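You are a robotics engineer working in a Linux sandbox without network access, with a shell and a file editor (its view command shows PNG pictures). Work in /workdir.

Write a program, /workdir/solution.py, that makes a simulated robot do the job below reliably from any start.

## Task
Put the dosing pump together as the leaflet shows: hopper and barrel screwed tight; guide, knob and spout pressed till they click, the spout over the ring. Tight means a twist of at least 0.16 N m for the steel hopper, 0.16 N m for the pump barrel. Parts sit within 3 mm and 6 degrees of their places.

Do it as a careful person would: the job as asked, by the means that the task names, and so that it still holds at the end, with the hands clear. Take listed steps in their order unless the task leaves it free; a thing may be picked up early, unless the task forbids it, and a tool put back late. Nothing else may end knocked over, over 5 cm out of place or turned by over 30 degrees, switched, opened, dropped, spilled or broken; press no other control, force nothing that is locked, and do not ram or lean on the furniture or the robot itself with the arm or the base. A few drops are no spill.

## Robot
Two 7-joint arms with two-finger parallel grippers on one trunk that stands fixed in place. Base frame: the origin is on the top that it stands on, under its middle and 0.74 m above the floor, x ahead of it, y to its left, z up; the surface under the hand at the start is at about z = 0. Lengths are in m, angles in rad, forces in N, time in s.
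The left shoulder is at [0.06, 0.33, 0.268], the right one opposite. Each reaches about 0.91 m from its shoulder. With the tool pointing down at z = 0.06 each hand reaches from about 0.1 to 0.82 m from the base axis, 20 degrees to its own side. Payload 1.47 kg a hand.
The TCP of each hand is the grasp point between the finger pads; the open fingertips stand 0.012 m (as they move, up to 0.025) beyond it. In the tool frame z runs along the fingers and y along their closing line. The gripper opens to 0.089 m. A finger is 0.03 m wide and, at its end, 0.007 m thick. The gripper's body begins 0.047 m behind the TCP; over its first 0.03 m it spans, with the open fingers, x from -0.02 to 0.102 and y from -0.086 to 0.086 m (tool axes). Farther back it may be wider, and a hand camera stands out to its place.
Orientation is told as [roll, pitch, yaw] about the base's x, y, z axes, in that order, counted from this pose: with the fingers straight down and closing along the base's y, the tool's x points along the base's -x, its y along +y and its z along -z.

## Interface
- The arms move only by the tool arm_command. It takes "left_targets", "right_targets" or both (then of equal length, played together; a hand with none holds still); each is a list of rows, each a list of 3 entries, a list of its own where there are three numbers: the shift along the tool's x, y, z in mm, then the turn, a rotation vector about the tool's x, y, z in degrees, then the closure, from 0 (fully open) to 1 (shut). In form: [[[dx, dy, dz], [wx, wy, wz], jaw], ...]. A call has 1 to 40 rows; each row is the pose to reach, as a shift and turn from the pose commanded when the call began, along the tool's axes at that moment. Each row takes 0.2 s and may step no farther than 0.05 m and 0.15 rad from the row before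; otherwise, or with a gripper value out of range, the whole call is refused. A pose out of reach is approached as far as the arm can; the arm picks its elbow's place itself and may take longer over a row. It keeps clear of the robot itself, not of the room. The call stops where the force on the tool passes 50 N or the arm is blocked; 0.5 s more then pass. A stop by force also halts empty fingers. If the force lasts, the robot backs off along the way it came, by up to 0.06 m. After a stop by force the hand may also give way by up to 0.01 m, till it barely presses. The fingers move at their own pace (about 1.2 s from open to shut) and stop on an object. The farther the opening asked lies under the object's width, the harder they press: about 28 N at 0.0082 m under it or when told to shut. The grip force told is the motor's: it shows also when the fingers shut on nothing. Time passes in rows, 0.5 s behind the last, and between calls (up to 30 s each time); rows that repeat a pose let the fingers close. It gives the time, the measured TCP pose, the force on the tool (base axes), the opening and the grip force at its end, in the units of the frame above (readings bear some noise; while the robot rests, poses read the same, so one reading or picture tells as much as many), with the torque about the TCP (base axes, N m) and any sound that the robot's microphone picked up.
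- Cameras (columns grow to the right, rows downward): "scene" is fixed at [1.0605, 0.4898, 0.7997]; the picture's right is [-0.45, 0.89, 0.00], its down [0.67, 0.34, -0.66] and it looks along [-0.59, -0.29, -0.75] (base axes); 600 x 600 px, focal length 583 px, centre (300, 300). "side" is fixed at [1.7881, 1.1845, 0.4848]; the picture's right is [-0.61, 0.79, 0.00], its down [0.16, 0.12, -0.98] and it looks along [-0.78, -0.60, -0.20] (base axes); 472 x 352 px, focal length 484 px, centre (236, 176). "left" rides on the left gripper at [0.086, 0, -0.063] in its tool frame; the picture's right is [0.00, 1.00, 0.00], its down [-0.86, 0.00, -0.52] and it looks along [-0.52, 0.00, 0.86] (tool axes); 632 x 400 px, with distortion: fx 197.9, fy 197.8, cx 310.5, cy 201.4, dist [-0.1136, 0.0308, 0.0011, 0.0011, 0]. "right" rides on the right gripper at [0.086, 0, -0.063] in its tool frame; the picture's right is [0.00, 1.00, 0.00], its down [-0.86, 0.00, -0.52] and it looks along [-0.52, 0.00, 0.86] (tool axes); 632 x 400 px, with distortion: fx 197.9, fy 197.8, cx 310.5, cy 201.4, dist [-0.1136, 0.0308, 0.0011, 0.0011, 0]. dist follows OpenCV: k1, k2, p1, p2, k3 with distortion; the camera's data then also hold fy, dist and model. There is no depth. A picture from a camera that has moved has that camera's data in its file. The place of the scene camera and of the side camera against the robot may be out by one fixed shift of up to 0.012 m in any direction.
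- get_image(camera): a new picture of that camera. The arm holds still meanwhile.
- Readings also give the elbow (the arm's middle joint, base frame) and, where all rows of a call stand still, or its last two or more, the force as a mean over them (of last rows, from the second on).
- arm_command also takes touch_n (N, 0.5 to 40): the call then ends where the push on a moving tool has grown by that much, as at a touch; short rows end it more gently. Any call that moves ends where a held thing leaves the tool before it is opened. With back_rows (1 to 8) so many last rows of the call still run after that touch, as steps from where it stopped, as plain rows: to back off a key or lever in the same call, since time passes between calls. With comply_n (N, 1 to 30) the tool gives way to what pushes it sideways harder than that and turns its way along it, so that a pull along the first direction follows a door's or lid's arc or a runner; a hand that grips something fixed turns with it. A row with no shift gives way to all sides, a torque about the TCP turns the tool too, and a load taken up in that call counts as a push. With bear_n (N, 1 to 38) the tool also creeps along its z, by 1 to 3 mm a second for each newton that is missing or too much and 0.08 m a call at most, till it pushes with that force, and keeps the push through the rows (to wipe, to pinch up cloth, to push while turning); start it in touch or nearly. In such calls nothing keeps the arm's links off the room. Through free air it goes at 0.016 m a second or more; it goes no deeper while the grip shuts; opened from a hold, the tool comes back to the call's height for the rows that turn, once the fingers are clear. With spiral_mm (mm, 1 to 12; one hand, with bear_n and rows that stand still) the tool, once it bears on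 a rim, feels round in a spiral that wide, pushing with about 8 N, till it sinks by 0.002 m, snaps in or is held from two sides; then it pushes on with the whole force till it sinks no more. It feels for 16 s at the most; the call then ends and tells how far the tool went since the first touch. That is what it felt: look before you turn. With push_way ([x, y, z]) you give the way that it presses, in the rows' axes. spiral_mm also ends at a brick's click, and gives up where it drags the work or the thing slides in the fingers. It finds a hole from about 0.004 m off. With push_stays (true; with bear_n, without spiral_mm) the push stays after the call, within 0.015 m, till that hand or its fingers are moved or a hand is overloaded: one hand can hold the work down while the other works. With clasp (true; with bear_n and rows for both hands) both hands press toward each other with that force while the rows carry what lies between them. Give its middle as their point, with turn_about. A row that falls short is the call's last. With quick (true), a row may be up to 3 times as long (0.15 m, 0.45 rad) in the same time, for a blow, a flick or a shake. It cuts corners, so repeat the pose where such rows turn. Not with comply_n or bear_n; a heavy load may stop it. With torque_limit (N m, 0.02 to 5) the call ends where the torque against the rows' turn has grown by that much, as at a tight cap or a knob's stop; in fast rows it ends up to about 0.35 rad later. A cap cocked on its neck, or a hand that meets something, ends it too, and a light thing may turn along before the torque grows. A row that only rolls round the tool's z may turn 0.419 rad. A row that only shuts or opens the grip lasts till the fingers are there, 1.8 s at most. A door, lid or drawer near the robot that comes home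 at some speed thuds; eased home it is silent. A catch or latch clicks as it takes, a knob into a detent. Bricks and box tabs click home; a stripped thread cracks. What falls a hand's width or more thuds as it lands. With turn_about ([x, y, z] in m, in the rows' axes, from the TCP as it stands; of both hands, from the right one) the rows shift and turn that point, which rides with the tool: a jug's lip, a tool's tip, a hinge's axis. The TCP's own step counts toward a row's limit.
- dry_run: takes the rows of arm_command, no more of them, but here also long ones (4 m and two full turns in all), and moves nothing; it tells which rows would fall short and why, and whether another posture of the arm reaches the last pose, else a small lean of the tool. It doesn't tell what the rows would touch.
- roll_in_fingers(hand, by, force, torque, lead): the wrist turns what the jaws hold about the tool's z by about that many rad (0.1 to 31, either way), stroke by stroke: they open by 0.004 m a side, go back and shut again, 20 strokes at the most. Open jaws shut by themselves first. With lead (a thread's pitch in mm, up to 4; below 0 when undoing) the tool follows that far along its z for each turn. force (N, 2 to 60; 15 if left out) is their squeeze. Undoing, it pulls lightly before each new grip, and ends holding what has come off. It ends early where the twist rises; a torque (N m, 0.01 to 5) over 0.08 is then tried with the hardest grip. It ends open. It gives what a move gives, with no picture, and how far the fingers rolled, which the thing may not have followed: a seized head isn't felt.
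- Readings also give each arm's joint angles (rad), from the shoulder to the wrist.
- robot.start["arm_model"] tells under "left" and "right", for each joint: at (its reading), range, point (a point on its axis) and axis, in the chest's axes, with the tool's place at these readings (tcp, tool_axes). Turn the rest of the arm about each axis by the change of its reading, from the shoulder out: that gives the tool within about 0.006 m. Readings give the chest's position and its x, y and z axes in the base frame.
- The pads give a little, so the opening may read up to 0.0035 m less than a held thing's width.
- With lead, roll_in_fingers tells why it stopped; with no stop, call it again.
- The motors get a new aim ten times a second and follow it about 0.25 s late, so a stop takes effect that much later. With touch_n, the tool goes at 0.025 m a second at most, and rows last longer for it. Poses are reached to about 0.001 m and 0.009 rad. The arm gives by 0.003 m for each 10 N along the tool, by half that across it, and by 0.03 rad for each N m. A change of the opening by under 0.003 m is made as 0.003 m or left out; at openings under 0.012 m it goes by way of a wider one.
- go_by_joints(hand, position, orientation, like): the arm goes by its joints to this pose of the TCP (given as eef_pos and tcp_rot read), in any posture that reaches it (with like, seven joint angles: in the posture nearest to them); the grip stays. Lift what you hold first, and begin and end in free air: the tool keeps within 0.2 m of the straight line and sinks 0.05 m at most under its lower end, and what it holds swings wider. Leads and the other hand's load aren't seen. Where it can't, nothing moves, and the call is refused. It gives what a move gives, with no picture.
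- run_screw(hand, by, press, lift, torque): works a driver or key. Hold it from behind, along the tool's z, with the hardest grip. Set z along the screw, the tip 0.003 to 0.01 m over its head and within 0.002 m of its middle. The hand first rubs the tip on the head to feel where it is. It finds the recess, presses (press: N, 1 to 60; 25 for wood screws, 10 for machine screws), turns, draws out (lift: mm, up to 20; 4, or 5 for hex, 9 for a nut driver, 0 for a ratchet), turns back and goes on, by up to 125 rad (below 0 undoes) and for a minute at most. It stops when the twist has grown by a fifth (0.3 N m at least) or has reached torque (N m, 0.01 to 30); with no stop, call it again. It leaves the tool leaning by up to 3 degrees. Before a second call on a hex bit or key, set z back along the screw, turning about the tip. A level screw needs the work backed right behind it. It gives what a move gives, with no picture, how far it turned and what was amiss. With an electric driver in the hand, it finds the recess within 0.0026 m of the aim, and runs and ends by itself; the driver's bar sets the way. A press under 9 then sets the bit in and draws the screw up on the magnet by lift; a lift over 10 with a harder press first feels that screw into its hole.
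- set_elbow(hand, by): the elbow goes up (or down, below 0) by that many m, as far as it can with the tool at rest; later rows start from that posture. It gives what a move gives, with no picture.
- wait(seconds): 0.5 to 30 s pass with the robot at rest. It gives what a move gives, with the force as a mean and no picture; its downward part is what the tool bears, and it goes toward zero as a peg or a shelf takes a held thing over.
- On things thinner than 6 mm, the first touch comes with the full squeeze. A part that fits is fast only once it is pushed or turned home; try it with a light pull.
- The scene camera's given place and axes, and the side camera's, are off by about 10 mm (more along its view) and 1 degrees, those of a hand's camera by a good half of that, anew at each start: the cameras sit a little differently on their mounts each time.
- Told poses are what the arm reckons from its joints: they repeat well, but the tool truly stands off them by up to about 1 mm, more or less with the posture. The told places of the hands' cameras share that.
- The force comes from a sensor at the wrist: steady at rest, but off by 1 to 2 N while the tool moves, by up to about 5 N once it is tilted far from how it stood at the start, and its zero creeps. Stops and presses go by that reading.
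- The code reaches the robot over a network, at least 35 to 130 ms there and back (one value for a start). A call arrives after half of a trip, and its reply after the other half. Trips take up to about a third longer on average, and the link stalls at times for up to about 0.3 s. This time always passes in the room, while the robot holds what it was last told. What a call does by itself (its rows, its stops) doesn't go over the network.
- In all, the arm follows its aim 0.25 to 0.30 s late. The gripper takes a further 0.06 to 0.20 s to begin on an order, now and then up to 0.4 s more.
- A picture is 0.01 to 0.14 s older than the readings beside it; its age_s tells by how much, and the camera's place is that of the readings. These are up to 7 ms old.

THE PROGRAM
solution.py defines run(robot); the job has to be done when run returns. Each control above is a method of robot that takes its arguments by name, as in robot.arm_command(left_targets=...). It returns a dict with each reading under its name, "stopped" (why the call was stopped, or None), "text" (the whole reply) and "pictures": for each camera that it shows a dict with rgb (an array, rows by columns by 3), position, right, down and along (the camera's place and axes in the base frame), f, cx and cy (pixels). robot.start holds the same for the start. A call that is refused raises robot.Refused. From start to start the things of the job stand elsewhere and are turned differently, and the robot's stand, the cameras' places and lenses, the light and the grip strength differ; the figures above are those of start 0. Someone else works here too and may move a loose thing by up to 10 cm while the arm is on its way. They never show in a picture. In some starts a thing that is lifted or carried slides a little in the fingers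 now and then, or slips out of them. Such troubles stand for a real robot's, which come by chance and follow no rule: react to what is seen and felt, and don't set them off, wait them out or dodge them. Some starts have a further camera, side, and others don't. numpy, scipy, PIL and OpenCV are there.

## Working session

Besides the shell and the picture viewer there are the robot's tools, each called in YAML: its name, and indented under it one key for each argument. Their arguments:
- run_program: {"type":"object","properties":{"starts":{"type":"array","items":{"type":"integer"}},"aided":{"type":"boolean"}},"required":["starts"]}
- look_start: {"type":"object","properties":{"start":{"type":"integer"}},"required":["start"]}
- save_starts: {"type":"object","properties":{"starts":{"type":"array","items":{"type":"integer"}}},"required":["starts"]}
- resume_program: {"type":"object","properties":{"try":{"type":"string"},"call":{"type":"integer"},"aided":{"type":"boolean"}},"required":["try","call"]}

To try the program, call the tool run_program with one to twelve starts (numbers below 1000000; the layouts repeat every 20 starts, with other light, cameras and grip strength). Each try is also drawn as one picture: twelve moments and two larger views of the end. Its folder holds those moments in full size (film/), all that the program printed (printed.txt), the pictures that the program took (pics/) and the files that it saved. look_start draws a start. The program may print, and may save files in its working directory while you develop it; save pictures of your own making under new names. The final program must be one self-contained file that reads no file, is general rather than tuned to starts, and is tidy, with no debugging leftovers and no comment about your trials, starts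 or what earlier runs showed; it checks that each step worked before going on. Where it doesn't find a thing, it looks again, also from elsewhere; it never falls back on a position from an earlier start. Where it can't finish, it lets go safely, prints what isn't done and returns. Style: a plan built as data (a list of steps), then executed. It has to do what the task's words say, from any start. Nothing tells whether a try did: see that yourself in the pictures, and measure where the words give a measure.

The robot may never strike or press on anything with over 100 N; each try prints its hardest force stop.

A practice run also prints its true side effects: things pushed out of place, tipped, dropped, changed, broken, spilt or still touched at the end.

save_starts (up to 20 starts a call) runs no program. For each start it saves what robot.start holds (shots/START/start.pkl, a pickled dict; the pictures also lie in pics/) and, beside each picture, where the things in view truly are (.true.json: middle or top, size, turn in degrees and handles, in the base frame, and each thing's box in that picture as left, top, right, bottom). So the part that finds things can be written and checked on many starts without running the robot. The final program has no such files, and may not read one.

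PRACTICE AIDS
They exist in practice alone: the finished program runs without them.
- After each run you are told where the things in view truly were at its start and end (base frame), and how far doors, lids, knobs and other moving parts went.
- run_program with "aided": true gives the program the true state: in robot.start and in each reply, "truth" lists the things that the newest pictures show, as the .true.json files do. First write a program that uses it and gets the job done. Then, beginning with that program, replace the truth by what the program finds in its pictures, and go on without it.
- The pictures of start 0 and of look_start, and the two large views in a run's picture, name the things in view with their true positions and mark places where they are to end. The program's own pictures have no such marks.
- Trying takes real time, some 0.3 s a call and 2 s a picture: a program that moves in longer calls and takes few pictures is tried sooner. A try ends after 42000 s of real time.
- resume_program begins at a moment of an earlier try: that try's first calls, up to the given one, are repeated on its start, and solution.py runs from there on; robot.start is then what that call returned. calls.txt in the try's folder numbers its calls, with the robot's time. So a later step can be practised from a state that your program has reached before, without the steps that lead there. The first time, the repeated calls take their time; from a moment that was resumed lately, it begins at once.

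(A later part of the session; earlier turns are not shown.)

run_program:
  starts: [140,141,142,143,144,145,146,147,148,150]

```text
start 140: the program ran to its end; ended at 712 s after 396 calls; force stops 0; side effects: none; picture: runs/072_start140/film.png
truly, at the start (base frame, m): dosing pump base middle [0.517, 0.175, 0.045], turned 13.0 degrees; inlet valve middle [0.754, 0.334, 0.018], turned 174.0 degrees; pump piston middle [0.325, 0.17, 0.056], turned 180.0 degrees; hopper lid middle [0.832, 0.311, 0.018], turned 174.0 degrees; steel hopper middle [0.816, 0.207, 0.053], turned 174.0 degrees; pump barrel middle [0.245, 0.17, 0.042], turned 180.0 degrees; rod guide middle [0.327, 0.235, 0.012], turned 180.0 degrees; piston knob middle [0.327, 0.302, 0.016], turned 180.0 degrees; filling spout middle [0.25, 0.298, 0.052], turned 180.0 degrees; dosing pump leaflet middle [0.645, -0.049, 0.133], turned 170.0 degrees; washed pump tray middle [0.285, 0.23, 0.02], turned 180.0 degrees
truly, at the end (base frame, m): dosing pump base middle [0.516, 0.175, 0.045], turned 13.0 degrees; inlet valve middle [0.452, 0.18, 0.092], turned 151.0 degrees; pump piston middle [0.52, 0.196, 0.13], turned -135.0 degrees; hopper lid middle [0.451, 0.179, 0.183], turned 163.0 degrees; steel hopper middle [0.451, 0.18, 0.127], turned 171.0 degrees; pump barrel middle [0.519, 0.196, 0.116], turned -117.0 degrees; rod guide middle [0.519, 0.196, 0.152], turned -100.0 degrees; piston knob middle [0.52, 0.196, 0.186], turned -159.0 degrees; filling spout middle [0.581, 0.187, 0.091], turned 13.0 degrees; washed hopper tray middle [0.792, 0.265, 0.006], turned 174.0 degrees; dosing pump leaflet middle [0.645, -0.049, 0.133], turned 170.0 degrees; washed pump tray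 middle [0.285, 0.23, 0.02], turned -180.0 degrees
inlet valve: done
steel hopper: done
hopper lid: the hopper lid is not where it was
hopper lid: done
pump barrel: done
pump piston: done
rod guide: done
piston knob: done
filling spout: done

start 141: the program ran to its end; ended at 688 s after 376 calls; force stops 0; side effects: none; picture: runs/072_start141/film.png
truly, at the start (base frame, m): dosing pump base middle [0.491, 0.206, 0.045], turned -104.0 degrees; inlet valve middle [0.713, 0.304, 0.018], turned 170.0 degrees; pump piston middle [0.325, 0.17, 0.056], turned 180.0 degrees; hopper lid middle [0.789, 0.276, 0.018], turned 170.0 degrees; steel hopper middle [0.766, 0.173, 0.053], turned 170.0 degrees; pump barrel middle [0.245, 0.17, 0.042], turned 180.0 degrees; rod guide middle [0.327, 0.235, 0.012], turned 180.0 degrees; piston knob middle [0.327, 0.302, 0.016], turned 180.0 degrees; filling spout middle [0.25, 0.298, 0.052], turned 180.0 degrees; dosing pump leaflet middle [0.525, -0.097, 0.133], turned 171.0 degrees; washed pump tray middle [0.285, 0.23, 0.02], turned 180.0 degrees
truly, at the end (base frame, m): dosing pump base middle [0.491, 0.206, 0.045], turned -104.0 degrees; inlet valve middle [0.525, 0.261, 0.092], turned 162.0 degrees; pump piston middle [0.508, 0.193, 0.13], turned 107.0 degrees; hopper lid middle [0.525, 0.261, 0.183], turned 163.0 degrees; steel hopper middle [0.525, 0.261, 0.127], turned -175.0 degrees; pump barrel middle [0.508, 0.193, 0.116], turned 128.0 degrees; rod guide middle [0.508, 0.193, 0.152], turned 129.0 degrees; piston knob middle [0.508, 0.193, 0.186], turned 83.0 degrees; filling spout middle [0.472, 0.142, 0.091], turned -103.0 degrees; dosing pump leaflet middle [0.525, -0.097, 0.133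], turned 171.0 degrees; washed pump tray middle [0.285, 0.23, 0.02], turned 180.0 degrees; washed hopper tray middle [0.746, 0.233, 0.006], turned 170.0 degrees
inlet valve: done
steel hopper: done
hopper lid: done
pump barrel: done
pump piston: done
rod guide: done
piston knob: done
filling spout: done

start 142: the program ran to its end; ended at 679 s after 381 calls; force stops 0; side effects: none; picture: runs/072_start142/film.png
truly, at the start (base frame, m): dosing pump base middle [0.506, 0.285, 0.045], turned 144.0 degrees; inlet valve middle [0.712, 0.292, 0.018], turned -178.0 degrees; pump piston middle [0.325, 0.17, 0.056], turned 180.0 degrees; hopper lid middle [0.793, 0.28, 0.018], turned -178.0 degrees; steel hopper middle [0.792, 0.175, 0.053], turned -178.0 degrees; pump barrel middle [0.245, 0.17, 0.042], turned 180.0 degrees; rod guide middle [0.327, 0.235, 0.012], turned 180.0 degrees; piston knob middle [0.327, 0.302, 0.016], turned 180.0 degrees; filling spout middle [0.25, 0.298, 0.052], turned 180.0 degrees; dosing pump leaflet middle [0.414, -0.06, 0.133], turned 174.0 degrees; washed pump tray middle [0.285, 0.23, 0.02], turned 180.0 degrees
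truly, at the end (base frame, m): dosing pump base middle [0.506, 0.285, 0.045], turned 144.0 degrees; inlet valve middle [0.545, 0.233, 0.092], turned 41.0 degrees; pump piston middle [0.488, 0.273, 0.13], turned -3.0 degrees; hopper lid middle [0.545, 0.232, 0.183], turned 175.0 degrees; steel hopper middle [0.545, 0.233, 0.127], turned -169.0 degrees; pump barrel middle [0.488, 0.274, 0.116], turned 16.0 degrees; rod guide middle [0.488, 0.274, 0.152], turned 18.0 degrees; piston knob middle [0.488, 0.273, 0.186], turned -74.0 degrees; filling spout middle [0.454, 0.326, 0.091], turned 145.0 degrees; washed pump tray middle [0.285, 0.23, 0.02], turned 180.0 degrees; dosing pump leaflet middle [0.414, -0.06, 0.133], turned 174.0 degrees
inlet valve: done
steel hopper: done
hopper lid: done
pump barrel: done
pump piston: done
rod guide: done
piston knob: done
filling spout: done

start 143: the program ran to its end; ended at 1093 s after 615 calls; force stops 0; side effects: none; picture: runs/072_start143/film.png
truly, at the start (base frame, m): dosing pump base middle [0.539, 0.261, 0.045], turned 80.0 degrees; inlet valve middle [0.732, 0.305, 0.018], turned 168.0 degrees; pump piston middle [0.325, 0.17, 0.056], turned 180.0 degrees; hopper lid middle [0.807, 0.274, 0.018], turned 168.0 degrees; steel hopper middle [0.78, 0.172, 0.053], turned 168.0 degrees; pump barrel middle [0.245, 0.17, 0.042], turned 180.0 degrees; rod guide middle [0.327, 0.235, 0.012], turned 180.0 degrees; piston knob middle [0.327, 0.302, 0.016], turned 180.0 degrees; filling spout middle [0.25, 0.298, 0.052], turned 180.0 degrees; dosing pump leaflet middle [0.616, -0.08, 0.133], turned 170.0 degrees; washed pump tray middle [0.285, 0.23, 0.02], turned 180.0 degrees
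truly, at the end (base frame, m): dosing pump base middle [0.539, 0.261, 0.045], turned 80.0 degrees; inlet valve middle [0.508, 0.203, 0.092], turned 153.0 degrees; pump piston middle [0.521, 0.272, 0.13], turned -68.0 degrees; hopper lid middle [0.508, 0.203, 0.183], turned 157.0 degrees; steel hopper middle [0.508, 0.203, 0.127], turned 173.0 degrees; pump barrel middle [0.521, 0.272, 0.116], turned -48.0 degrees; rod guide middle [0.521, 0.272, 0.152], turned -46.0 degrees; piston knob middle [0.521, 0.272, 0.186], turned -94.0 degrees; filling spout middle [0.548, 0.313, 0.092], turned 46.0 degrees; washed pump tray middle [0.285, 0.23, 0.02], turned -180.0 degrees; washed hopper tray middle [0.762, 0.232, 0.006], turned 168.0 degrees; dosing pump leaflet middle [0.616, -0.08, 0.133], turned 170.0 degrees
inlet valve: done
steel hopper: done
hopper lid: done
pump barrel: done
pump piston: done
rod guide: done
piston knob: done
filling spout: it is not seen sitting in its seat
filling spout: the filling spout is nowhere to be seen
filling spout: the filling spout is nowhere to be seen
filling spout: the filling spout is nowhere to be seen
filling spout: the filling spout is nowhere to be seen
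filling spout: the filling spout is nowhere to be seen
Not done: filling spout (the filling spout is nowhere to be seen)

start 144: the program ran to its end; ended at 650 s after 375 calls; force stops 0; side effects: none; picture: runs/072_start144/film.png
truly, at the start (base frame, m): dosing pump base middle [0.516, 0.222, 0.045], turned 114.0 degrees; inlet valve middle [0.736, 0.317, 0.018], turned 175.0 degrees; pump piston middle [0.325, 0.17, 0.056], turned 180.0 degrees; hopper lid middle [0.815, 0.295, 0.018], turned 175.0 degrees; steel hopper middle [0.801, 0.191, 0.053], turned 175.0 degrees; pump barrel middle [0.245, 0.17, 0.042], turned 180.0 degrees; rod guide middle [0.327, 0.235, 0.012], turned 180.0 degrees; piston knob middle [0.327, 0.302, 0.016], turned 180.0 degrees; filling spout middle [0.25, 0.298, 0.052], turned 180.0 degrees; dosing pump leaflet middle [0.45, -0.075, 0.133], turned -172.0 degrees; washed pump tray middle [0.285, 0.23, 0.02], turned 180.0 degrees
truly, at the end (base frame, m): dosing pump base middle [0.516, 0.222, 0.045], turned 114.0 degrees; inlet valve middle [0.524, 0.157, 0.092], turned 155.0 degrees; pump piston middle [0.495, 0.221, 0.13], turned -33.0 degrees; hopper lid middle [0.523, 0.157, 0.183], turned 157.0 degrees; steel hopper middle [0.523, 0.157, 0.127], turned 173.0 degrees; pump barrel middle [0.494, 0.221, 0.116], turned -15.0 degrees; rod guide middle [0.494, 0.221, 0.152], turned -12.0 degrees; piston knob middle [0.495, 0.221, 0.186], turned -81.0 degrees; filling spout middle [0.491, 0.283, 0.091], turned 115.0 degrees; washed pump tray middle [0.285, 0.23, 0.02], turned 180.0 degrees; dosing pump leaflet middle [0.45, -0.075, 0.133], turned -172.0 degrees
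inlet valve: done
steel hopper: done
hopper lid: done
pump barrel: done
pump piston: done
rod guide: done
piston knob: done
filling spout: done

start 145: the program ran to its end; ended at 734 s after 420 calls; force stops 0; side effects: none; picture: runs/072_start145/film.png
truly, at the start (base frame, m): dosing pump base middle [0.503, 0.235, 0.045], turned -111.0 degrees; inlet valve middle [0.737, 0.29, 0.018], turned -179.0 degrees; pump piston middle [0.329, 0.157, 0.056], turned -177.0 degrees; hopper lid middle [0.818, 0.277, 0.018], turned -179.0 degrees; steel hopper middle [0.815, 0.172, 0.053], turned -179.0 degrees; pump barrel middle [0.249, 0.153, 0.042], turned -177.0 degrees; rod guide middle [0.328, 0.222, 0.012], turned -177.0 degrees; piston knob middle [0.325, 0.289, 0.016], turned -177.0 degrees; filling spout middle [0.248, 0.281, 0.052], turned -177.0 degrees; dosing pump leaflet middle [0.473, -0.084, 0.133], turned 178.0 degrees; washed pump tray middle [0.286, 0.215, 0.02], turned -177.0 degrees
truly, at the end (base frame, m): dosing pump base middle [0.503, 0.235, 0.045], turned -111.0 degrees; inlet valve middle [0.544, 0.286, 0.092], turned 77.0 degrees; pump piston middle [0.519, 0.221, 0.13], turned 105.0 degrees; hopper lid middle [0.544, 0.287, 0.183], turned 180.0 degrees; steel hopper middle [0.544, 0.286, 0.127], turned -162.0 degrees; pump barrel middle [0.519, 0.221, 0.116], turned 125.0 degrees; rod guide middle [0.519, 0.221, 0.152], turned 117.0 degrees; piston knob middle [0.519, 0.221, 0.186], turned 81.0 degrees; filling spout middle [0.477, 0.174, 0.091], turned -110.0 degrees; washed pump tray middle [0.286, 0.215, 0.02], turned -177.0 degrees; dosing pump leaflet middle [0.473, -0.084, 0.133], turned 178.0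 degrees; washed hopper tray middle [0.784, 0.226, 0.006], turned -179.0 degrees
inlet valve: done
steel hopper: done
hopper lid: done
pump barrel: done
pump piston: done
rod guide: done
piston knob: done
filling spout: done

start 146: the program ran to its end; ended at 720 s after 388 calls; force stops 0; side effects: none; picture: runs/072_start146/film.png
truly, at the start (base frame, m): dosing pump base middle [0.561, 0.224, 0.045], turned -102.0 degrees; inlet valve middle [0.694, 0.313, 0.018], turned -179.0 degrees; pump piston middle [0.334, 0.162, 0.056], turned -172.0 degrees; hopper lid middle [0.774, 0.3, 0.018], turned -179.0 degrees; steel hopper middle [0.771, 0.195, 0.053], turned -179.0 degrees; pump barrel middle [0.254, 0.151, 0.042], turned -172.0 degrees; rod guide middle [0.327, 0.227, 0.012], turned -172.0 degrees; piston knob middle [0.317, 0.293, 0.016], turned -172.0 degrees; filling spout middle [0.241, 0.278, 0.052], turned -172.0 degrees; dosing pump leaflet middle [0.464, -0.112, 0.133], turned -176.0 degrees; washed pump tray middle [0.286, 0.216, 0.02], turned -172.0 degrees
truly, at the end (base frame, m): dosing pump base middle [0.561, 0.224, 0.045], turned -103.0 degrees; inlet valve middle [0.595, 0.28, 0.092], turned -176.0 degrees; pump piston middle [0.58, 0.212, 0.13], turned 117.0 degrees; hopper lid middle [0.595, 0.279, 0.183], turned -177.0 degrees; steel hopper middle [0.594, 0.28, 0.127], turned -157.0 degrees; pump barrel middle [0.579, 0.212, 0.116], turned 136.0 degrees; rod guide middle [0.579, 0.212, 0.152], turned 129.0 degrees; piston knob middle [0.58, 0.212, 0.186], turned 95.0 degrees; filling spout middle [0.544, 0.16, 0.091], turned -103.0 degrees; dosing pump leaflet middle [0.464, -0.112, 0.133], turned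 -176.0 degrees; washed pump tray middle [0.285, 0.216, 0.02], turned -172.0 degrees; washed hopper tray middle [0.74, 0.249, 0.006], turned -179.0 degrees
inlet valve: done
steel hopper: the arm stopped short (stopped in row 18 (left hand): the held thing left the tool; the commanded pose is now the measured one)
steel hopper: done
hopper lid: done
pump barrel: done
pump piston: done
rod guide: done
piston knob: done
filling spout: done

start 147: the program ran to its end; ended at 682 s after 381 calls; force stops 0; side effects: none; picture: runs/072_start147/film.png
truly, at the start (base frame, m): dosing pump base middle [0.561, 0.207, 0.045], turned 116.0 degrees; inlet valve middle [0.744, 0.318, 0.018], turned 174.0 degrees; pump piston middle [0.332, 0.168, 0.056], turned 179.0 degrees; hopper lid middle [0.823, 0.295, 0.018], turned 174.0 degrees; steel hopper middle [0.807, 0.191, 0.053], turned 174.0 degrees; pump barrel middle [0.252, 0.169, 0.042], turned 179.0 degrees; rod guide middle [0.335, 0.233, 0.012], turned 179.0 degrees; piston knob middle [0.335, 0.3, 0.016], turned 179.0 degrees; filling spout middle [0.258, 0.297, 0.052], turned 179.0 degrees; dosing pump leaflet middle [0.4, -0.063, 0.133], turned 173.0 degrees; washed pump tray middle [0.293, 0.228, 0.02], turned 179.0 degrees
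truly, at the end (base frame, m): dosing pump base middle [0.56, 0.207, 0.045], turned 116.0 degrees; inlet valve middle [0.57, 0.142, 0.092], turned 152.0 degrees; pump piston middle [0.539, 0.206, 0.13], turned -33.0 degrees; hopper lid middle [0.569, 0.143, 0.183], turned 152.0 degrees; steel hopper middle [0.569, 0.143, 0.127], turned 171.0 degrees; pump barrel middle [0.539, 0.206, 0.116], turned -13.0 degrees; rod guide middle [0.539, 0.206, 0.152], turned -11.0 degrees; piston knob middle [0.539, 0.206, 0.186], turned -57.0 degrees; filling spout middle [0.534, 0.268, 0.091], turned 116.0 degrees; washed pump tray middle [0.292, 0.229, 0.02], turned 179.0 degrees; dosing pump leaflet middle [0.4, -0.063, 0.133], turned 173.0 degrees; washed hopper tray middle [0.783, 0.249, 0.006], turned 174.0 degrees
inlet valve: done
steel hopper: done
hopper lid: done
pump barrel: done
pump piston: done
rod guide: done
piston knob: done
filling spout: done

start 148: the program ran to its end; ended at 666 s after 378 calls; force stops 0; side effects: none; picture: runs/072_start148/film.png
truly, at the start (base frame, m): dosing pump base middle [0.449, 0.204, 0.045], turned 4.0 degrees; inlet valve middle [0.622, 0.295, 0.018], turned -165.0 degrees; pump piston middle [0.275, 0.17, 0.056], turned 180.0 degrees; hopper lid middle [0.704, 0.301, 0.018], turned -165.0 degrees; steel hopper middle [0.725, 0.198, 0.053], turned -165.0 degrees; pump barrel middle [0.195, 0.17, 0.042], turned 180.0 degrees; rod guide middle [0.277, 0.235, 0.012], turned 180.0 degrees; piston knob middle [0.277, 0.302, 0.016], turned 180.0 degrees; filling spout middle [0.2, 0.298, 0.052], turned 180.0 degrees; dosing pump leaflet middle [0.564, -0.095, 0.133], turned 175.0 degrees; washed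 pump tray middle [0.235, 0.23, 0.02], turned 180.0 degrees
truly, at the end (base frame, m): dosing pump base middle [0.449, 0.204, 0.045], turned 4.0 degrees; inlet valve middle [0.385, 0.219, 0.092], turned 178.0 degrees; pump piston middle [0.455, 0.225, 0.13], turned -139.0 degrees; hopper lid middle [0.386, 0.219, 0.183], turned 178.0 degrees; steel hopper middle [0.385, 0.22, 0.127], turned -163.0 degrees; pump barrel middle [0.455, 0.225, 0.116], turned -3.0 degrees; rod guide middle [0.455, 0.225, 0.152], turned -117.0 degrees; piston knob middle [0.455, 0.225, 0.186], turned -42.0 degrees; filling spout middle [0.514, 0.207, 0.091], turned 3.0 degrees; washed hopper tray middle [0.682, 0.243, 0.006], turned -165.0 degrees; washed pump tray middle [0.235, 0.23, 0.02], turned -180.0 degrees; dosing pump leaflet middle [0.564, -0.095, 0.133], turned 175.0 degrees
inlet valve: done
steel hopper: done
hopper lid: done
pump barrel: done
pump piston: done
rod guide: done
piston knob: done
filling spout: done

start 150: the program ran to its end; ended at 717 s after 411 calls; force stops 0; side effects: none; picture: runs/072_start150/film.png
truly, at the start (base frame, m): dosing pump base middle [0.515, 0.254, 0.045], turned 64.0 degrees; inlet valve middle [0.745, 0.34, 0.018], turned 177.0 degrees; pump piston middle [0.332, 0.156, 0.056], turned -176.0 degrees; hopper lid middle [0.824, 0.32, 0.018], turned 177.0 degrees; steel hopper middle [0.812, 0.216, 0.053], turned 177.0 degrees; pump barrel middle [0.252, 0.151, 0.042], turned -176.0 degrees; rod guide middle [0.329, 0.221, 0.012], turned -176.0 degrees; piston knob middle [0.324, 0.288, 0.016], turned -176.0 degrees; filling spout middle [0.248, 0.279, 0.052], turned -176.0 degrees; dosing pump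 leaflet middle [0.555, -0.049, 0.133], turned -177.0 degrees; washed pump tray middle [0.288, 0.213, 0.02], turned -176.0 degrees
truly, at the end (base frame, m): dosing pump base middle [0.515, 0.254, 0.045], turned 64.0 degrees; inlet valve middle [0.47, 0.208, 0.092], turned 153.0 degrees; pump piston middle [0.501, 0.27, 0.13], turned -79.0 degrees; hopper lid middle [0.47, 0.207, 0.183], turned 160.0 degrees; steel hopper middle [0.47, 0.208, 0.127], turned 179.0 degrees; pump barrel middle [0.501, 0.27, 0.116], turned -60.0 degrees; rod guide middle [0.501, 0.27, 0.152], turned -67.0 degrees; piston knob middle [0.501, 0.27, 0.186], turned -104.0 degrees; filling spout middle [0.547, 0.313, 0.091], turned 64.0 degrees; washed pump tray middle [0.287, 0.213, 0.02], turned -176.0 degrees; washed hopper tray middle [0.786, 0.272, 0.006], turned 177.0 degrees; dosing pump leaflet middle [0.555, -0.049, 0.133], turned -177.0 degrees
inlet valve: done
steel hopper: done
hopper lid: done
pump barrel: done
pump piston: done
rod guide: done
piston knob: done
filling spout: done
```

View /workdir/runs/072_start143/film.png

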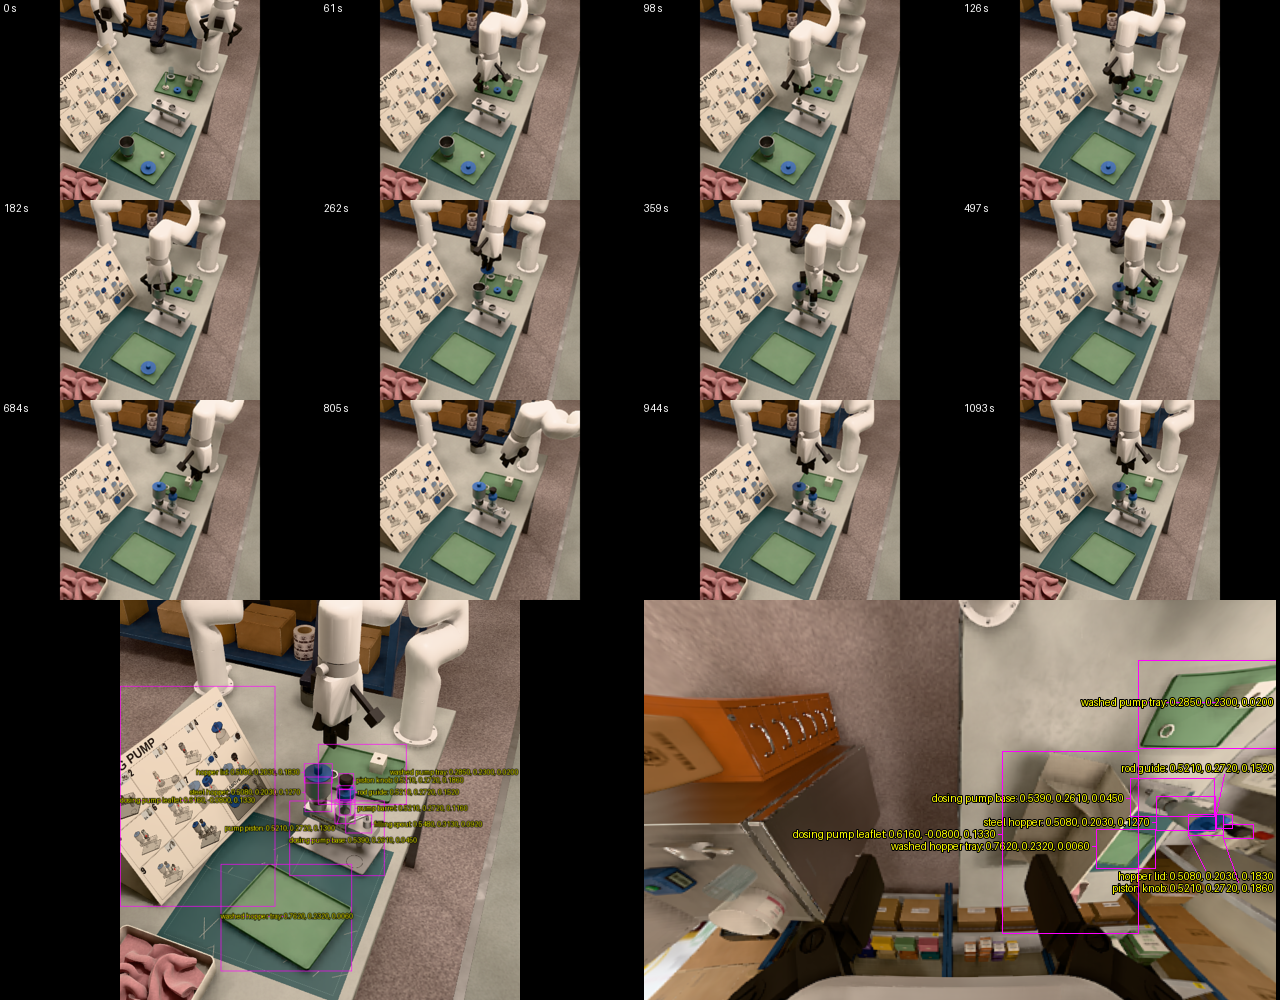

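```bash
cd /workdir; ls runs/072_start143; ls runs/072_start143/pics | tail -60 | tr '\n' ' '; sed -n 325,440p runs/072_start143/calls.txt | cut -c1-220
```

```text
calls.txt
film
film.png
pics
printed.txt
solution.py
603_left.json 603_left.png 605_left.json 605_left.png 607_left.json 607_left.png 610_left.json 610_left.png 612_left.json 612_left.png 615_left.json 615_left.png 617_left.json 617_left.png 619_left.json 619_left.png 621_left.json 621_left.png 623_left.json 623_left.png 625_left.json 625_left.png 627_left.json 627_left.png 631_left.json 631_left.png 633_left.json 633_left.png 635_left.json 635_left.png 637_left.json 637_left.png 639_left.json 639_left.png 641_left.json 641_left.png 643_left.json 643_left.png 645_left.json 645_left.png 648_left.json 648_left.png 651_left.json 651_left.png 653_left.json 653_left.png 655_left.json 655_left.png 657_left.json 657_left.png 659_left.json 659_left.png 661_left.json 661_left.png 663_left.json 663_left.png 665_left.json 665_left.png 667_left.json 667_left.png 325 580.5 s arm_command
326 582.2 s arm_command
327 584.0 s arm_command
328 585.8 s arm_command
329 587.6 s arm_command
330 590.1 s arm_command
331 591.1 s arm_command
332 592.4 s arm_command
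333 594.0 s arm_command
334 594.0 s get_image
335 594.5 s dry_run
336 599.4 s arm_command
337 600.3 s set_elbow
338 600.4 s get_image
339 602.1 s arm_command
340 602.1 s get_image
341 603.4 s arm_command
342 604.4 s arm_command
343 605.4 s arm_command
344 606.4 s arm_command
345 607.4 s arm_command
346 609.2 s arm_command
347 610.9 s arm_command
348 615.1 s arm_command
349 615.1 s dry_run
350 619.8 s arm_command
351 619.8 s get_image
352 622.0 s arm_command
353 622.1 s get_image
354 624.1 s arm_command
355 625.1 s arm_command
356 628.1 s arm_command
357 628.2 s get_image
358 630.4 s arm_command
359 631.4 s arm_command
360 635.5 s arm_command
361 636.7 s arm_command
362 637.9 s arm_command
363 638.0 s get_image
364 639.9 s arm_command
365 640.9 s arm_command
366 642.0 s arm_command
367 643.0 s arm_command
368 645.6 s arm_command
369 647.5 s arm_command
370 649.4 s arm_command
371 651.2 s arm_command
372 653.0 s arm_command
373 654.1 s arm_command
374 655.4 s arm_command
375 656.6 s arm_command
376 658.3 s arm_command
377 658.3 s get_image
378 658.9 s dry_run
379 662.7 s arm_command
380 664.0 s set_elbow
381 664.1 s get_image
382 665.7 s arm_command
383 665.8 s get_image
384 667.0 s arm_command
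385 668.1 s arm_command
386 669.1 s arm_command
387 670.1 s arm_command
388 671.1 s arm_command
389 672.9 s arm_command
390 674.4 s arm_command
391 678.6 s arm_command
392 678.6 s dry_run
393 683.6 s arm_command
394 684.5 s arm_command
395 684.5 s get_image
396 686.4 s set_elbow
397 689.2 s arm_command
398 689.3 s get_image
399 691.5 s arm_command
400 692.5 s arm_command
401 696.8 s arm_command
402 696.8 s get_image
403 699.2 s arm_command
404 700.2 s arm_command
405 701.3 s arm_command
406 702.3 s arm_command
407 704.6 s arm_command
408 705.5 s arm_command
409 706.5 s arm_command
410 711.3 s arm_command
411 712.5 s arm_command
412 713.7 s arm_command
413 716.4 s arm_command
414 716.4 s get_image
415 719.8 s arm_command
416 719.9 s get_image
417 723.3 s arm_command
418 723.3 s get_image
419 725.1 s arm_command
420 730.1 s arm_command
421 732.5 s arm_command
422 732.6 s get_image
423 735.2 s arm_command
424 735.2 s get_image
425 737.1 s arm_command
426 737.2 s get_image
427 739.1 s arm_command
428 739.2 s get_image
429 741.9 s arm_command
430 741.9 s get_image
431 744.9 s arm_command
432 744.9 s get_image
433 747.7 s arm_command
434 747.7 s get_image
435 750.7 s arm_command
436 750.7 s get_image
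437 753.7 s arm_command
438 753.7 s get_image
439 765.0 s arm_command
440 768.1 s arm_command
```

```bash
cd /workdir && sed -n 1,485p src/d_task.py
```

```text
# The job

@dataclass(frozen=True)
class Hold:
    """How a part sits in the fingers."""
    gripped: np.ndarray  # its foot in the tool frame, as it was gripped
    grip: Grip           # with the tilt at which the part is upright
    slide: float = 0.0   # how far it has slid down since

    @property
    def up(self):
        return Pose(UP, 0.0, self.grip.tilt).axes[2]

    @property
    def foot(self):
        return self.gripped - self.slide * self.up

    @property
    def hang(self):
        return -self.foot @ self.up


def next_feeler(cells, gaps):
    """The cell, an untried one first, nearest to those where a part sank deepest; gaps: how high it stayed in each."""
    weights = np.exp((min(gaps.values()) - np.array(list(gaps.values()))) / 0.0004)
    middle = weights @ np.array(list(gaps)) / weights.sum()
    return min(cells, key=lambda cell: (cell in gaps, np.linalg.norm((cell - middle) * [0.6, 1])))


class Assembly:
    """Carries out the steps of the plan."""

    def __init__(self, arm):
        self.arm, self.eyes = arm, Eyes(arm)
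        self.things = {name: Thing(shape, [standing(TRAY_FLOOR * UP)]) for name, shape in LOOSE_SHAPES.items()}
        self.things["filling spout"] = Thing(LOOSE_SHAPES["filling spout"], [standing(SPOUT_HOLDER * UP)], COLLAR)
        self.things[PUMP] = Thing(BASE, [standing(np.zeros(3))], BOSS, (*BARREL_SEAT, 0.0))
        self.places = {}
        self.first_places, self.first_views = {}, []  # from before the work began
        self.surveys = 0
        self.step = None
        self.hold = None      # of the step's part, while it is carried
        self.seated = False   # whether that part is in its seat
        self.felt = False     # ... was felt going in there
        self.fixed = False    # ... and is screwed tight or clicked home
        self.bad_yaws = []    # yaws at which the hand did not get hold of it

    # Where things are

    def look(self):
        """A view, and the same with the carried part blanked out."""
        view = self.eyes.look()
        return view, view.without(SHAPES[self.step.part].solids(self.carried()) if self.hold else [], self.eyes.mount)

    def survey(self, area=WORK_AREA):
        """Looks over the work area, each time from other sides, and finds whatever is not in the hand."""
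        self.straighten_wrist()
        views = []
        for x, y, z, swivel, tilt in VIEWPOINTS:
            place = np.array([x, y, max(z, self.things[PUMP].shape.top + self.hang() + 0.02)])
            pose = Pose(place, easy_yaw(place) + swivel * (-1) ** self.surveys, tilt).drawn_in()
            self.arm.must_go(*([pose] if views else self.route(self.arm.aim, pose)))
            views.append(self.look()[1])
        if not self.surveys:
            self.get_bearings(views)
        for name in self.things:
            if name != self.step.part or not self.surveys:
                self.locate(name, WORK_AREA, views)
        if self.surveys and not self.hold and not self.seated:
            self.locate_lost(self.step.part, area, views)
        self.surveys += 1

    def get_bearings(self, views):
        """Finds the camera's mount and all things together."""
        self.eyes.mount = mount_from_features(views)
        for _ in range(2):
            self.places = {name: self.eyes.find(thing, WORK_AREA, views)[0] for name, thing in self.things.items()}
            self.eyes.calibrate([(thing.shape, self.places[name]) for name, thing in self.things.items()], views)
        self.first_places, self.first_views = dict(self.places), views

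    def locate(self, name, area, views):
        """Updates the place of a thing, or forgets it where the views don't show the thing."""
        thing, place, share = self.things[name], self.places.pop(name, None), 0.0
        if place:
            place, share = self.eyes.follow(thing.shape, place, [view.without_glare() for view in views])
        if share < SURE:
            elsewhere, share_there = self.eyes.find(thing, area, views, self.posts(but=name))
            if share_there > max(share + 0.05, SEEN if len(views) > 1 else PLAIN):
                place, share = elsewhere, share_there
        if share > GLIMPSED:
            self.places[name] = place

    def locate_lost(self, name, area, views):
        """Looks for the step's part in its seat first, then wherever else it may have got to."""
        if PUMP in self.places:
            shape, seat = self.seated_shape(self.step.loose), self.seat(self.step.loose)
            self.seated = self.eyes.rise(shape, seat, in_sight(views, seat), (0.0,))[1] > SEEN
        if self.seated:
            return
        if name in BODIES:
            self.locate_fallen(name, area, views)
        else:
            self.locate(name, area, views)

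    def locate_fallen(self, name, area, views):
        """Looks for a part that may have fallen, in each of the ways in which it comes to rest."""
        body, posts = BODIES[name], self.posts(but=name)
        guises = [(Thing(SHAPES[name], body.stances(0.0, 1)), 1.0)]
        for lean in body.rests[:-1]:  # upside down it has the same outline, and the hollow of its foot shows faintly
            count, odds = (1, 1.12) if lean == PI else (int(24 + 500 * body.shape.top), 1.0)
            guises.append((Thing(body.shape, body.stances(lean, count)), odds))
        best = SEEN
        self.places.pop(name, None)
        for thing, odds in guises:
            place, share = self.eyes.find(thing, area, views, posts[posts[:, 2] > 0.015], self.settle)
            if share * odds > best:
                best, self.things[name], self.places[name] = share * odds, thing, place

    def settle(self, shape, place, views):
        """Like Eyes.settle; edges that were there before the work began count less for a lying part."""
        place, share = self.eyes.settle(shape, place, views)
        if place.is_lying:
            share -= 0.5 * self.eyes.fit(shape, [place], in_sight(self.first_views, place))[1]
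        return place, share

    def posts(self, but):
        """The upright cylinders that enclose all things but one."""
        posts = [self.things[name].shape.posts(place) for name, place in self.places.items() if name != but]
        return np.vstack([np.zeros((0, 4)), *posts])

    def place_of(self, name):
        if name not in self.places:
            self.survey()
        if name not in self.places:
            raise Trouble(f"the {name} is nowhere to be seen")
        return self.places[name]

    def spot(self, name, views):
        """Updates the place of a thing from near; tells how far that is from where it was thought to be."""
        before = self.places[name]
        self.locate(name, before.surroundings, views[-1:])
        if name not in self.places:
            raise Trouble(f"the {name} is not where it was")
        if len(views) > 1 and np.linalg.norm(self.places[name].foot - before.foot) < 0.004:
            self.places[name] = self.eyes.follow(self.things[name].shape, before, views)[0]
        after = self.places[name]
        return np.linalg.norm(after.foot - before.foot) + 0.05 * np.linalg.norm(after.axes - before.axes)

    def seat(self, z):
        """The place of the step's part on the pump, at a height."""
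        base = self.place_of(PUMP)
        return Place(base.world(np.array([*self.step.seat, z])), base.axes)

    def seated_shape(self, z):
        """The step's part at a height in its seat, with the pump around it."""
        return SHAPES[self.step.part].beside(self.things[PUMP].shape.shifted((*-np.array(self.step.seat), -z)))

    def carried(self):
        """The place of the part in the hand."""
        arm, grip = self.arm, self.hold.grip
        return Place(arm.place + arm.axes @ self.hold.foot, arm.axes @ Pose(UP, grip.facing or 0.0, grip.tilt).axes.T)

    def held_width(self):
        return self.hold.grip.width if self.hold else self.step.width

    def hang(self):
        return max(self.hold.hang, FINGER_REACH) if self.hold else FINGER_REACH

    # Choosing poses

    def clearance(self, points):
        """The room between some points and everything but the step's part."""
        posts = self.posts(but=self.step.part)
        beside = np.linalg.norm(points[:, None, :2] - posts[:, :2], axis=2) - posts[:, 3]
        off_leaflet = points[:, 1] + LEAFLET_SLOPE * points[:, 2] - LEAFLET_FOOT
        return np.maximum(beside, points[:, 2:] - posts[:, 2]).min(initial=off_leaflet.min())

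    def grip_poses(self, grip, place, liked_yaw=None):
        """The poses with room to spare for a grip on the part at a place, each with its cost; the best one first."""
        middle = easy_yaw(place.foot)
        liked_yaw = middle if liked_yaw is None else liked_yaw
        swivels = np.append(np.linspace(-2.8, 2.8, 29), np.clip(wrap(liked_yaw - middle), -2.8, 2.8))
        found = []
        for swivel in swivels if grip.may_swivel(place) else (-PI, PI):
            pose = grip.pose(place, middle + swivel)
            room = self.clearance(pose.outline(grip.opening))
            leeway = min(pose.leeway, pose.shifted((0.06 if self.step.is_round else 0.03) * UP).leeway)
            if room > 0.002 and leeway > 0:
                strain = 100 * max(0, 0.018 - room) + 60 * max(0, 0.012 - leeway)
                found.append((strain + 0.3 * abs(wrap(pose.yaw - liked_yaw)) + abs(grip.tilt), pose))
        return sorted(found, key=itemgetter(0))

    def least_cost(self, grips, places):
        """The cost of the best of some grips on the part at the best of some places."""
        costs = [cost for grip, place in product(grips, places) for cost, _ in self.grip_poses(grip, place)]
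        return min(costs, default=np.inf)

    def free_places(self, lean):
        """Where the part can be set down at a lean, on the floor of the tray that valve and hopper came from."""
        body = BODIES[self.step.part]
        one, other = (self.first_places[name].foot[:2] for name in ("inlet valve", "steel hopper"))
        spots = [one + (other - one) * part for part in (0.1, 0.3, 0.5, 0.7)]
        places = [stance.moved(*spot) for spot, stance in product(spots, body.stances(lean, 24))]
        return [place for place in places if self.clearance(np.vstack(body.shape.solids(place))) > 0.006]

    def turning_grips(self, lean):
        """The grips that turn a fallen part on to its next rest, each with the cost of setting it down there."""
        body = BODIES[self.step.part]
        rest = body.next_rest(lean)
        places = self.free_places(rest)
        costs = {grip: self.least_cost([grip], places) for grip in body.grips(lean, rest, TILTS)}
        return {grip: cost for grip, cost in costs.items() if cost < np.inf}

    def seat_poses(self, grip):
        seat = self.seat(self.step.loose)
        narrow = replace(grip, opening=min(grip.opening, grip.width + RELEASE))
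        return self.grip_poses(narrow, seat, seat.yaw - PI if self.step.seat == BARREL_SEAT else None)

    def best_in_reach(self, options, onward=lambda choice, pose: []):
        """Of options (cost, choice, pose), the choice and pose of the cheapest that the arm gets to, and on from."""
        for _, choice, pose in sorted(options, key=itemgetter(0))[:24]:
            if self.arm.can_go(*self.route(self.arm.aim, pose), *onward(choice, pose)):
                return choice, pose
        raise Trouble("the hand has no room or no reach for it")

    def is_hidden(self, place, pose):
        """Whether something stands between the part at a place and the camera, just over a pose."""
        camera = pose.place + 0.04 * UP + pose.axes @ CAMERA_PLACE
        return self.clearance(np.linspace(camera, place.world(SHAPES[self.step.part].top / 2 * UP), 30)) < 0.003

    def choose_grip(self):
        """A grip for the loose part that also serves where the part goes next, and the pose for it."""
        step = self.step
        at_seat = {grip: self.seat_poses(grip) for grip in step.grips}
        place = self.place_of(step.part)
        if place.lean < 0.6:
            further_costs = {grip: poses[0][0] for grip, poses in at_seat.items() if poses}
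        else:
            body = BODIES[step.part]
            shifting_grips = body.grips(place.lean, body.nearest_rest(place.lean), (-0.4, 0.0, 0.4, 0.8))
            further_costs = dict.fromkeys(shifting_grips, 4.0) | self.turning_grips(place.lean)

        def drawbacks(pose):
            return self.is_hidden(place, pose) + sum(abs(np.sin(pose.yaw - bad)) < 0.5 for bad in self.bad_yaws)

        options = [(cost + further + 3 * drawbacks(pose), grip, pose)
                   for grip, further in further_costs.items() for cost, pose in self.grip_poses(grip, place)]
        if step.is_round:
            return self.best_in_reach(options)
        return self.best_in_reach(options, lambda grip, pose: self.route(pose, at_seat[grip][0][1], 0.05))

    def choose_seat_grip(self, grips):
        """The best of some grips for the part in its seat, and the pose for it."""
        return self.best_in_reach([(cost, grip, pose) for grip in grips for cost, pose in self.seat_poses(grip)])

    def choose_stroke(self, place, opening):
        """The longest stroke that the hand has room for around a part: its least and its greatest yaw."""
        yaws = easy_yaw(place) + np.arange(-2.8, 2.81, 0.1)
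        free = [self.clearance(Pose(place, yaw, 0.0).outline(opening)) > 0.007 for yaw in yaws]
        strokes = [(yaws[i], yaws[j]) for i in range(len(yaws)) for j in range(i + 3, min(i + 17, len(yaws)))
                   if all(free[i:j + 1])]
        if not strokes:
            raise Trouble("there is no room to turn it")
        return max(strokes, key=lambda stroke: stroke[1] - stroke[0] - 0.05 * abs(np.mean(stroke) - self.arm.aim.yaw))

    # Moving about

    def route(self, start, goal, hang=None):
        """From one pose to another over everything; hang is how far the load reaches under the TCP."""
        hang = hang or self.hang()

        def ascent(pose):
            reach = np.clip(np.linalg.norm((pose.place - SHOULDER)[:2]), 0.27, 0.66)
            high = at_height(SHOULDER + reach * level(azimuth(pose.place)), max(pose.place[2], OVER_THE_PUMP + hang))
            tilt = pose.tilt if self.step.is_round else 0.0
            return [pose.raised(OVER_LOOSE_PARTS + hang), Pose(high, pose.yaw, tilt).drawn_in()]

        return ascent(start) + ascent(goal)[::-1] + [goal]

    def travel(self, goal):
        self.arm.must_go(*self.route(self.arm.aim, goal))

    def descend(self, goal):
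        """Travels to the seat. A hand that leans in line with the forearm moves in jerks, so the elbow makes way."""
        drop = self.arm.read("elbow")[2] - LOW_ELBOW
        if not self.step.is_round and goal.axes[:, 2] @ level(azimuth(goal.place)) > 0.3 and drop > 0.01:
            self.arm.swing_elbow(-drop)
        self.travel(goal)

    def straighten_wrist(self):
        """A steep tilt can leave the wrist bent the other way, where it has too little range."""
        arm = self.arm
        if arm.is_wrist_flipped:
            arm.go(*self.route(arm.aim, replace(arm.aim, place=HIGH_PLACE)))
            if arm.place[2] < HIGH_PLACE[2] - 0.06:
                raise Trouble("the hand does not get high enough to turn over")
            arm.unwind()

    def go_to_lookout(self, yaw, tilt=0.0):
        """Takes the camera over the seat, high above the pump."""
        place = self.seat(OVER_THE_PUMP + self.hang()).foot + 0.06 * level(yaw)
        self.travel(Pose(place, yaw, tilt if self.step.is_round else 0.0).drawn_in())

    def is_over_seat(self):
        return np.linalg.norm((self.arm.place - self.seat(0.0).foot)[:2]) < 0.03 and self.step.is_round

    def go_over_seat(self, grips):
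        """Takes the hand over the part in its seat; tells which of the grips is to follow."""
        if self.is_over_seat():
            return grips[0]
        grip, pose = self.choose_seat_grip(grips)
        self.descend(pose.raised(pose.place[2] + 0.05))
        return grip

    def let_go(self):
        """Opens the fingers a little and draws them off the part."""
        arm = self.arm
        if arm.is_gripping:
            arm.set_opening(max(arm.width, self.held_width() if self.hold else 0.0) + RELEASE)
        self.hold = None
        arm.resume()
        arm.go(arm.aim.raised(arm.aim.place[2] + 0.05), stride=0.02)

    # Taking a part to its seat

    def pick(self):
        arm, part = self.arm, self.step.part
        for _ in range(3):
            grip, pose = self.choose_grip()
            arm.jaw = arm.jaw_for(grip.opening)
            above = Pose.putting(CAMERA_PLACE, self.places[part].foot, pose.yaw, pose.tilt)
            above = replace(above, place=at_height(above.place, max(0.15, pose.place[2] + 0.06)))
            self.travel(above if above.leeway > 0.005 and 0 <= pose.tilt < 0.8 else pose.raised(pose.place[2] + 0.08))
            arm.swing_elbow(0.3)  # up and away from the trunk
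            views = [self.eyes.look()]
            if self.spot(part, views) > 0.012:
                continue
            pose = grip.pose(self.places[part], pose.yaw)
            arm.must_go(pose.raised(arm.aim.place[2]), pose.shifted(0.04 * UP))
            views.append(self.eyes.look())
            if self.spot(part, views) < 0.006:
                return self.take(grip, grip.pose(self.places[part], pose.yaw))
        raise Trouble("it does not stay in one place")

    def take(self, grip, pose):
        arm, part = self.arm, self.step.part
        arm.bring(np.zeros(3), pose.place + 0.03 * UP, pose.yaw, pose.tilt)
        unloaded = arm.force[2]
        if not arm.go(arm.aim.shifted(-0.03 * UP), touch_n=6):
            arm.must_go(arm.aim.shifted(0.001 * UP))
        if arm.place[2] - pose.place[2] < grip.depth / 2 + 0.001:
            arm.set_opening(0)
        if not -0.004 < arm.width - grip.width < 0.006:
            self.bad_yaws.append(pose.yaw)
            del self.places[part]
            raise Trouble("the fingers did not get hold of it")
        foot = arm.axes.T @ (self.places[part].foot - arm.place)
        foot[1] = pose.axes[:, 1] @ (self.places[part].foot - pose.place)  # the fingers have centred it
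        self.hold = Hold(foot, replace(grip, tilt=grip.tilt + arm.read("tcp_rot")[1] - pose.tilt))
        arm.must_go(arm.aim.shifted(0.03 * UP), stride=0.002, dwell=3)
        if unloaded - arm.force[2] > self.step.heft:
            arm.go(arm.aim.shifted(-0.03 * UP), stride=0.002, touch_n=5)
            self.let_go()
            raise Trouble("it is stuck in its holder")

    def set_down(self, places, next_grips=()):
        """Sets the carried part down at the one of some places that suits the hand best, now and for a next grip."""
        arm = self.arm
        place, pose = self.best_in_reach([(cost + min(5, self.least_cost(next_grips, [place])), place, pose)
                                          for place in places for cost, pose in self.grip_poses(self.hold.grip, place)])
        self.travel(Pose.putting(self.hold.foot, place.foot + 0.02 * UP, pose.yaw, pose.tilt))
        self.check_hold()
        arm.go(arm.aim.shifted(-0.03 * UP), stride=0.002, touch_n=3)
        self.let_go()
        self.places.pop(self.step.part, None)
        return place

    def fetch(self):
        """Gets the part into the hand. A fallen one is laid where the hand can turn it, and set on its foot."""
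        for _ in range(5):
            if not self.hold:
                self.pick()
            if self.places[self.step.part].lean < 0.6:
                return
            rest = self.hold.grip.rest
            place = self.set_down(self.free_places(rest), self.turning_grips(rest) if rest else self.step.grips)
            self.survey(place.surroundings)
        raise Trouble("it does not stay on its foot")

    def check_hold(self):
        if self.arm.width < self.held_width() / 2:
            raise Trouble("it slipped out of the fingers")

    def watch(self):
        """Measures how far the carried part has slid, and gives a view of what is around it."""
        self.check_hold()
        view, around = self.look()
        if not self.step.slack:
            unslid = self.carried().moved(z=self.hold.slide)
            rise, share = self.eyes.rise(SHAPES[self.step.part], unslid, [view], np.arange(-0.012, 0.001, 0.002))
            if share > SEEN:
                self.hold = replace(self.hold, slide=-rise if rise < -0.0012 else 0.0)
        return around

    def over_seat(self, z, yaw, aside=(0.0, 0.0)):
        """What puts the carried part over its seat at a height, as Pose.putting takes it."""
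        seat, grip = self.seat(z), self.hold.grip
        yaw = grip.pose(seat, yaw).yaw
        return self.hold.foot, seat.foot + turn(0, 0, yaw) @ [*aside, 0.0], yaw, grip.tilt

    def carry(self):
        """Brings the part to just over its seat; gives the views of the pump that it went by."""
        arm, entry = self.arm, self.step.entry + min(self.step.slack, 0.012)
        for _ in range(3):
            yaw = self.choose_seat_grip([self.hold.grip])[1].yaw
            self.go_to_lookout(yaw, self.hold.grip.tilt)
            views = [self.watch()]
            if self.spot(PUMP, views) > 0.01:
                continue
            self.descend(Pose.putting(*self.over_seat(entry + 0.012, yaw)))
            views.append(self.watch())
            if self.spot(PUMP, views) < 0.005:
                arm.bring(*self.over_seat(entry + 0.005, yaw))
                return views
        raise Trouble("the pump does not stay in one place")

    def sink(self):
        """Lowers the carried part until it touches, slowly at first; tells how far over its seat it is then."""
        arm, step = self.arm, self.step
        for most, stride in ((0.014 + step.slack / 2, 0.0007), (0.1, 0.002)):
            drop = min(most, self.carried().foot[2] - step.loose + 0.003)
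            if drop < stride or not arm.go(arm.aim.shifted(-drop * UP), stride=stride, touch_n=3):
                break
        self.check_hold()
        return self.carried().foot[2] - step.loose

    def ease_in(self):
        """Pushes a part that binds in its seat, giving way to the side; it stops short of the click."""
        arm = self.arm
        arm.go(arm.aim.shifted((self.step.loose + 0.001 - self.carried().foot[2]) * UP), stride=0.001, comply_n=2)
        arm.resume()
        arm.relax()

    def gauge(self):
        """Measures how far the carried part has slid, by setting its foot on the rim of the seat."""
        arm, step = self.arm, self.step
        arm.must_go(arm.aim.shifted((step.entry - step.loose + 0.004) * UP))
        arm.bring(*self.over_seat(self.carried().foot[2], arm.aim.yaw, (0.008, 0.0)), within=0.001)
        self.hold = replace(self.hold, slide=self.hold.slide + self.sink() + step.loose - step.entry)

    def swing_upright(self):
        """Stands the spout's nozzle on the pump, which swings the spout back if it has sagged in the fingers."""
        arm, grip, seat = self.arm, self.hold.grip, self.seat(self.step.entry)
        high = replace(arm.aim, place=arm.aim.place + (seat.foot[2] + 0.01 - self.carried().foot[2]) * UP)
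        low = Pose.putting(self.hold.foot, seat.world(NOZZLE_REST), grip.pose(seat, high.yaw).yaw, grip.tilt)
        over = replace(low, place=at_height(low.place, high.place[2]))
        arm.must_go(high)
        if self.clearance(low.outline(grip.width)) > 0 and arm.can_go(over, low):
            arm.must_go(over)
            arm.go(low, stride=0.003, dwell=1, touch_n=10)
            arm.must_go(over, high)

    def lower(self, views):
        """Lowers the part into its seat. Where it lands on a rim, looks again and tries a little to the side."""
        arm, step = self.arm, self.step
        cells = [cell for cell in FEELERS if np.hypot(*cell) < 0.0022 or not step.is_round]
        cell, gaps = (0.0, 0.0), {}
        for count in range(PECKS):
            gap = self.sink()
            if not step.is_round and step.slack + 0.002 < gap < step.entry - step.loose - 0.004:
                self.ease_in()
                gap = self.carried().foot[2] - step.loose
            if gap > step.slack + 0.002 and count % 4 == 0:
                self.spot(PUMP, [*views, self.watch()])
                gap = self.carried().foot[2] - step.loose
            if gap <= step.slack + 0.002:
                self.seated = self.felt = True
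                return
            gaps = {tried: high for tried, high in gaps.items() if high < gap + 0.004} | {cell: gap}
            cell = next_feeler(cells, gaps)
            if count in (3, 11) and step.gauged:
                self.gauge()
            if count in (7, 19) and not step.is_round:
                self.swing_upright()
                cell, gaps = (0.0, 0.0), {}
```

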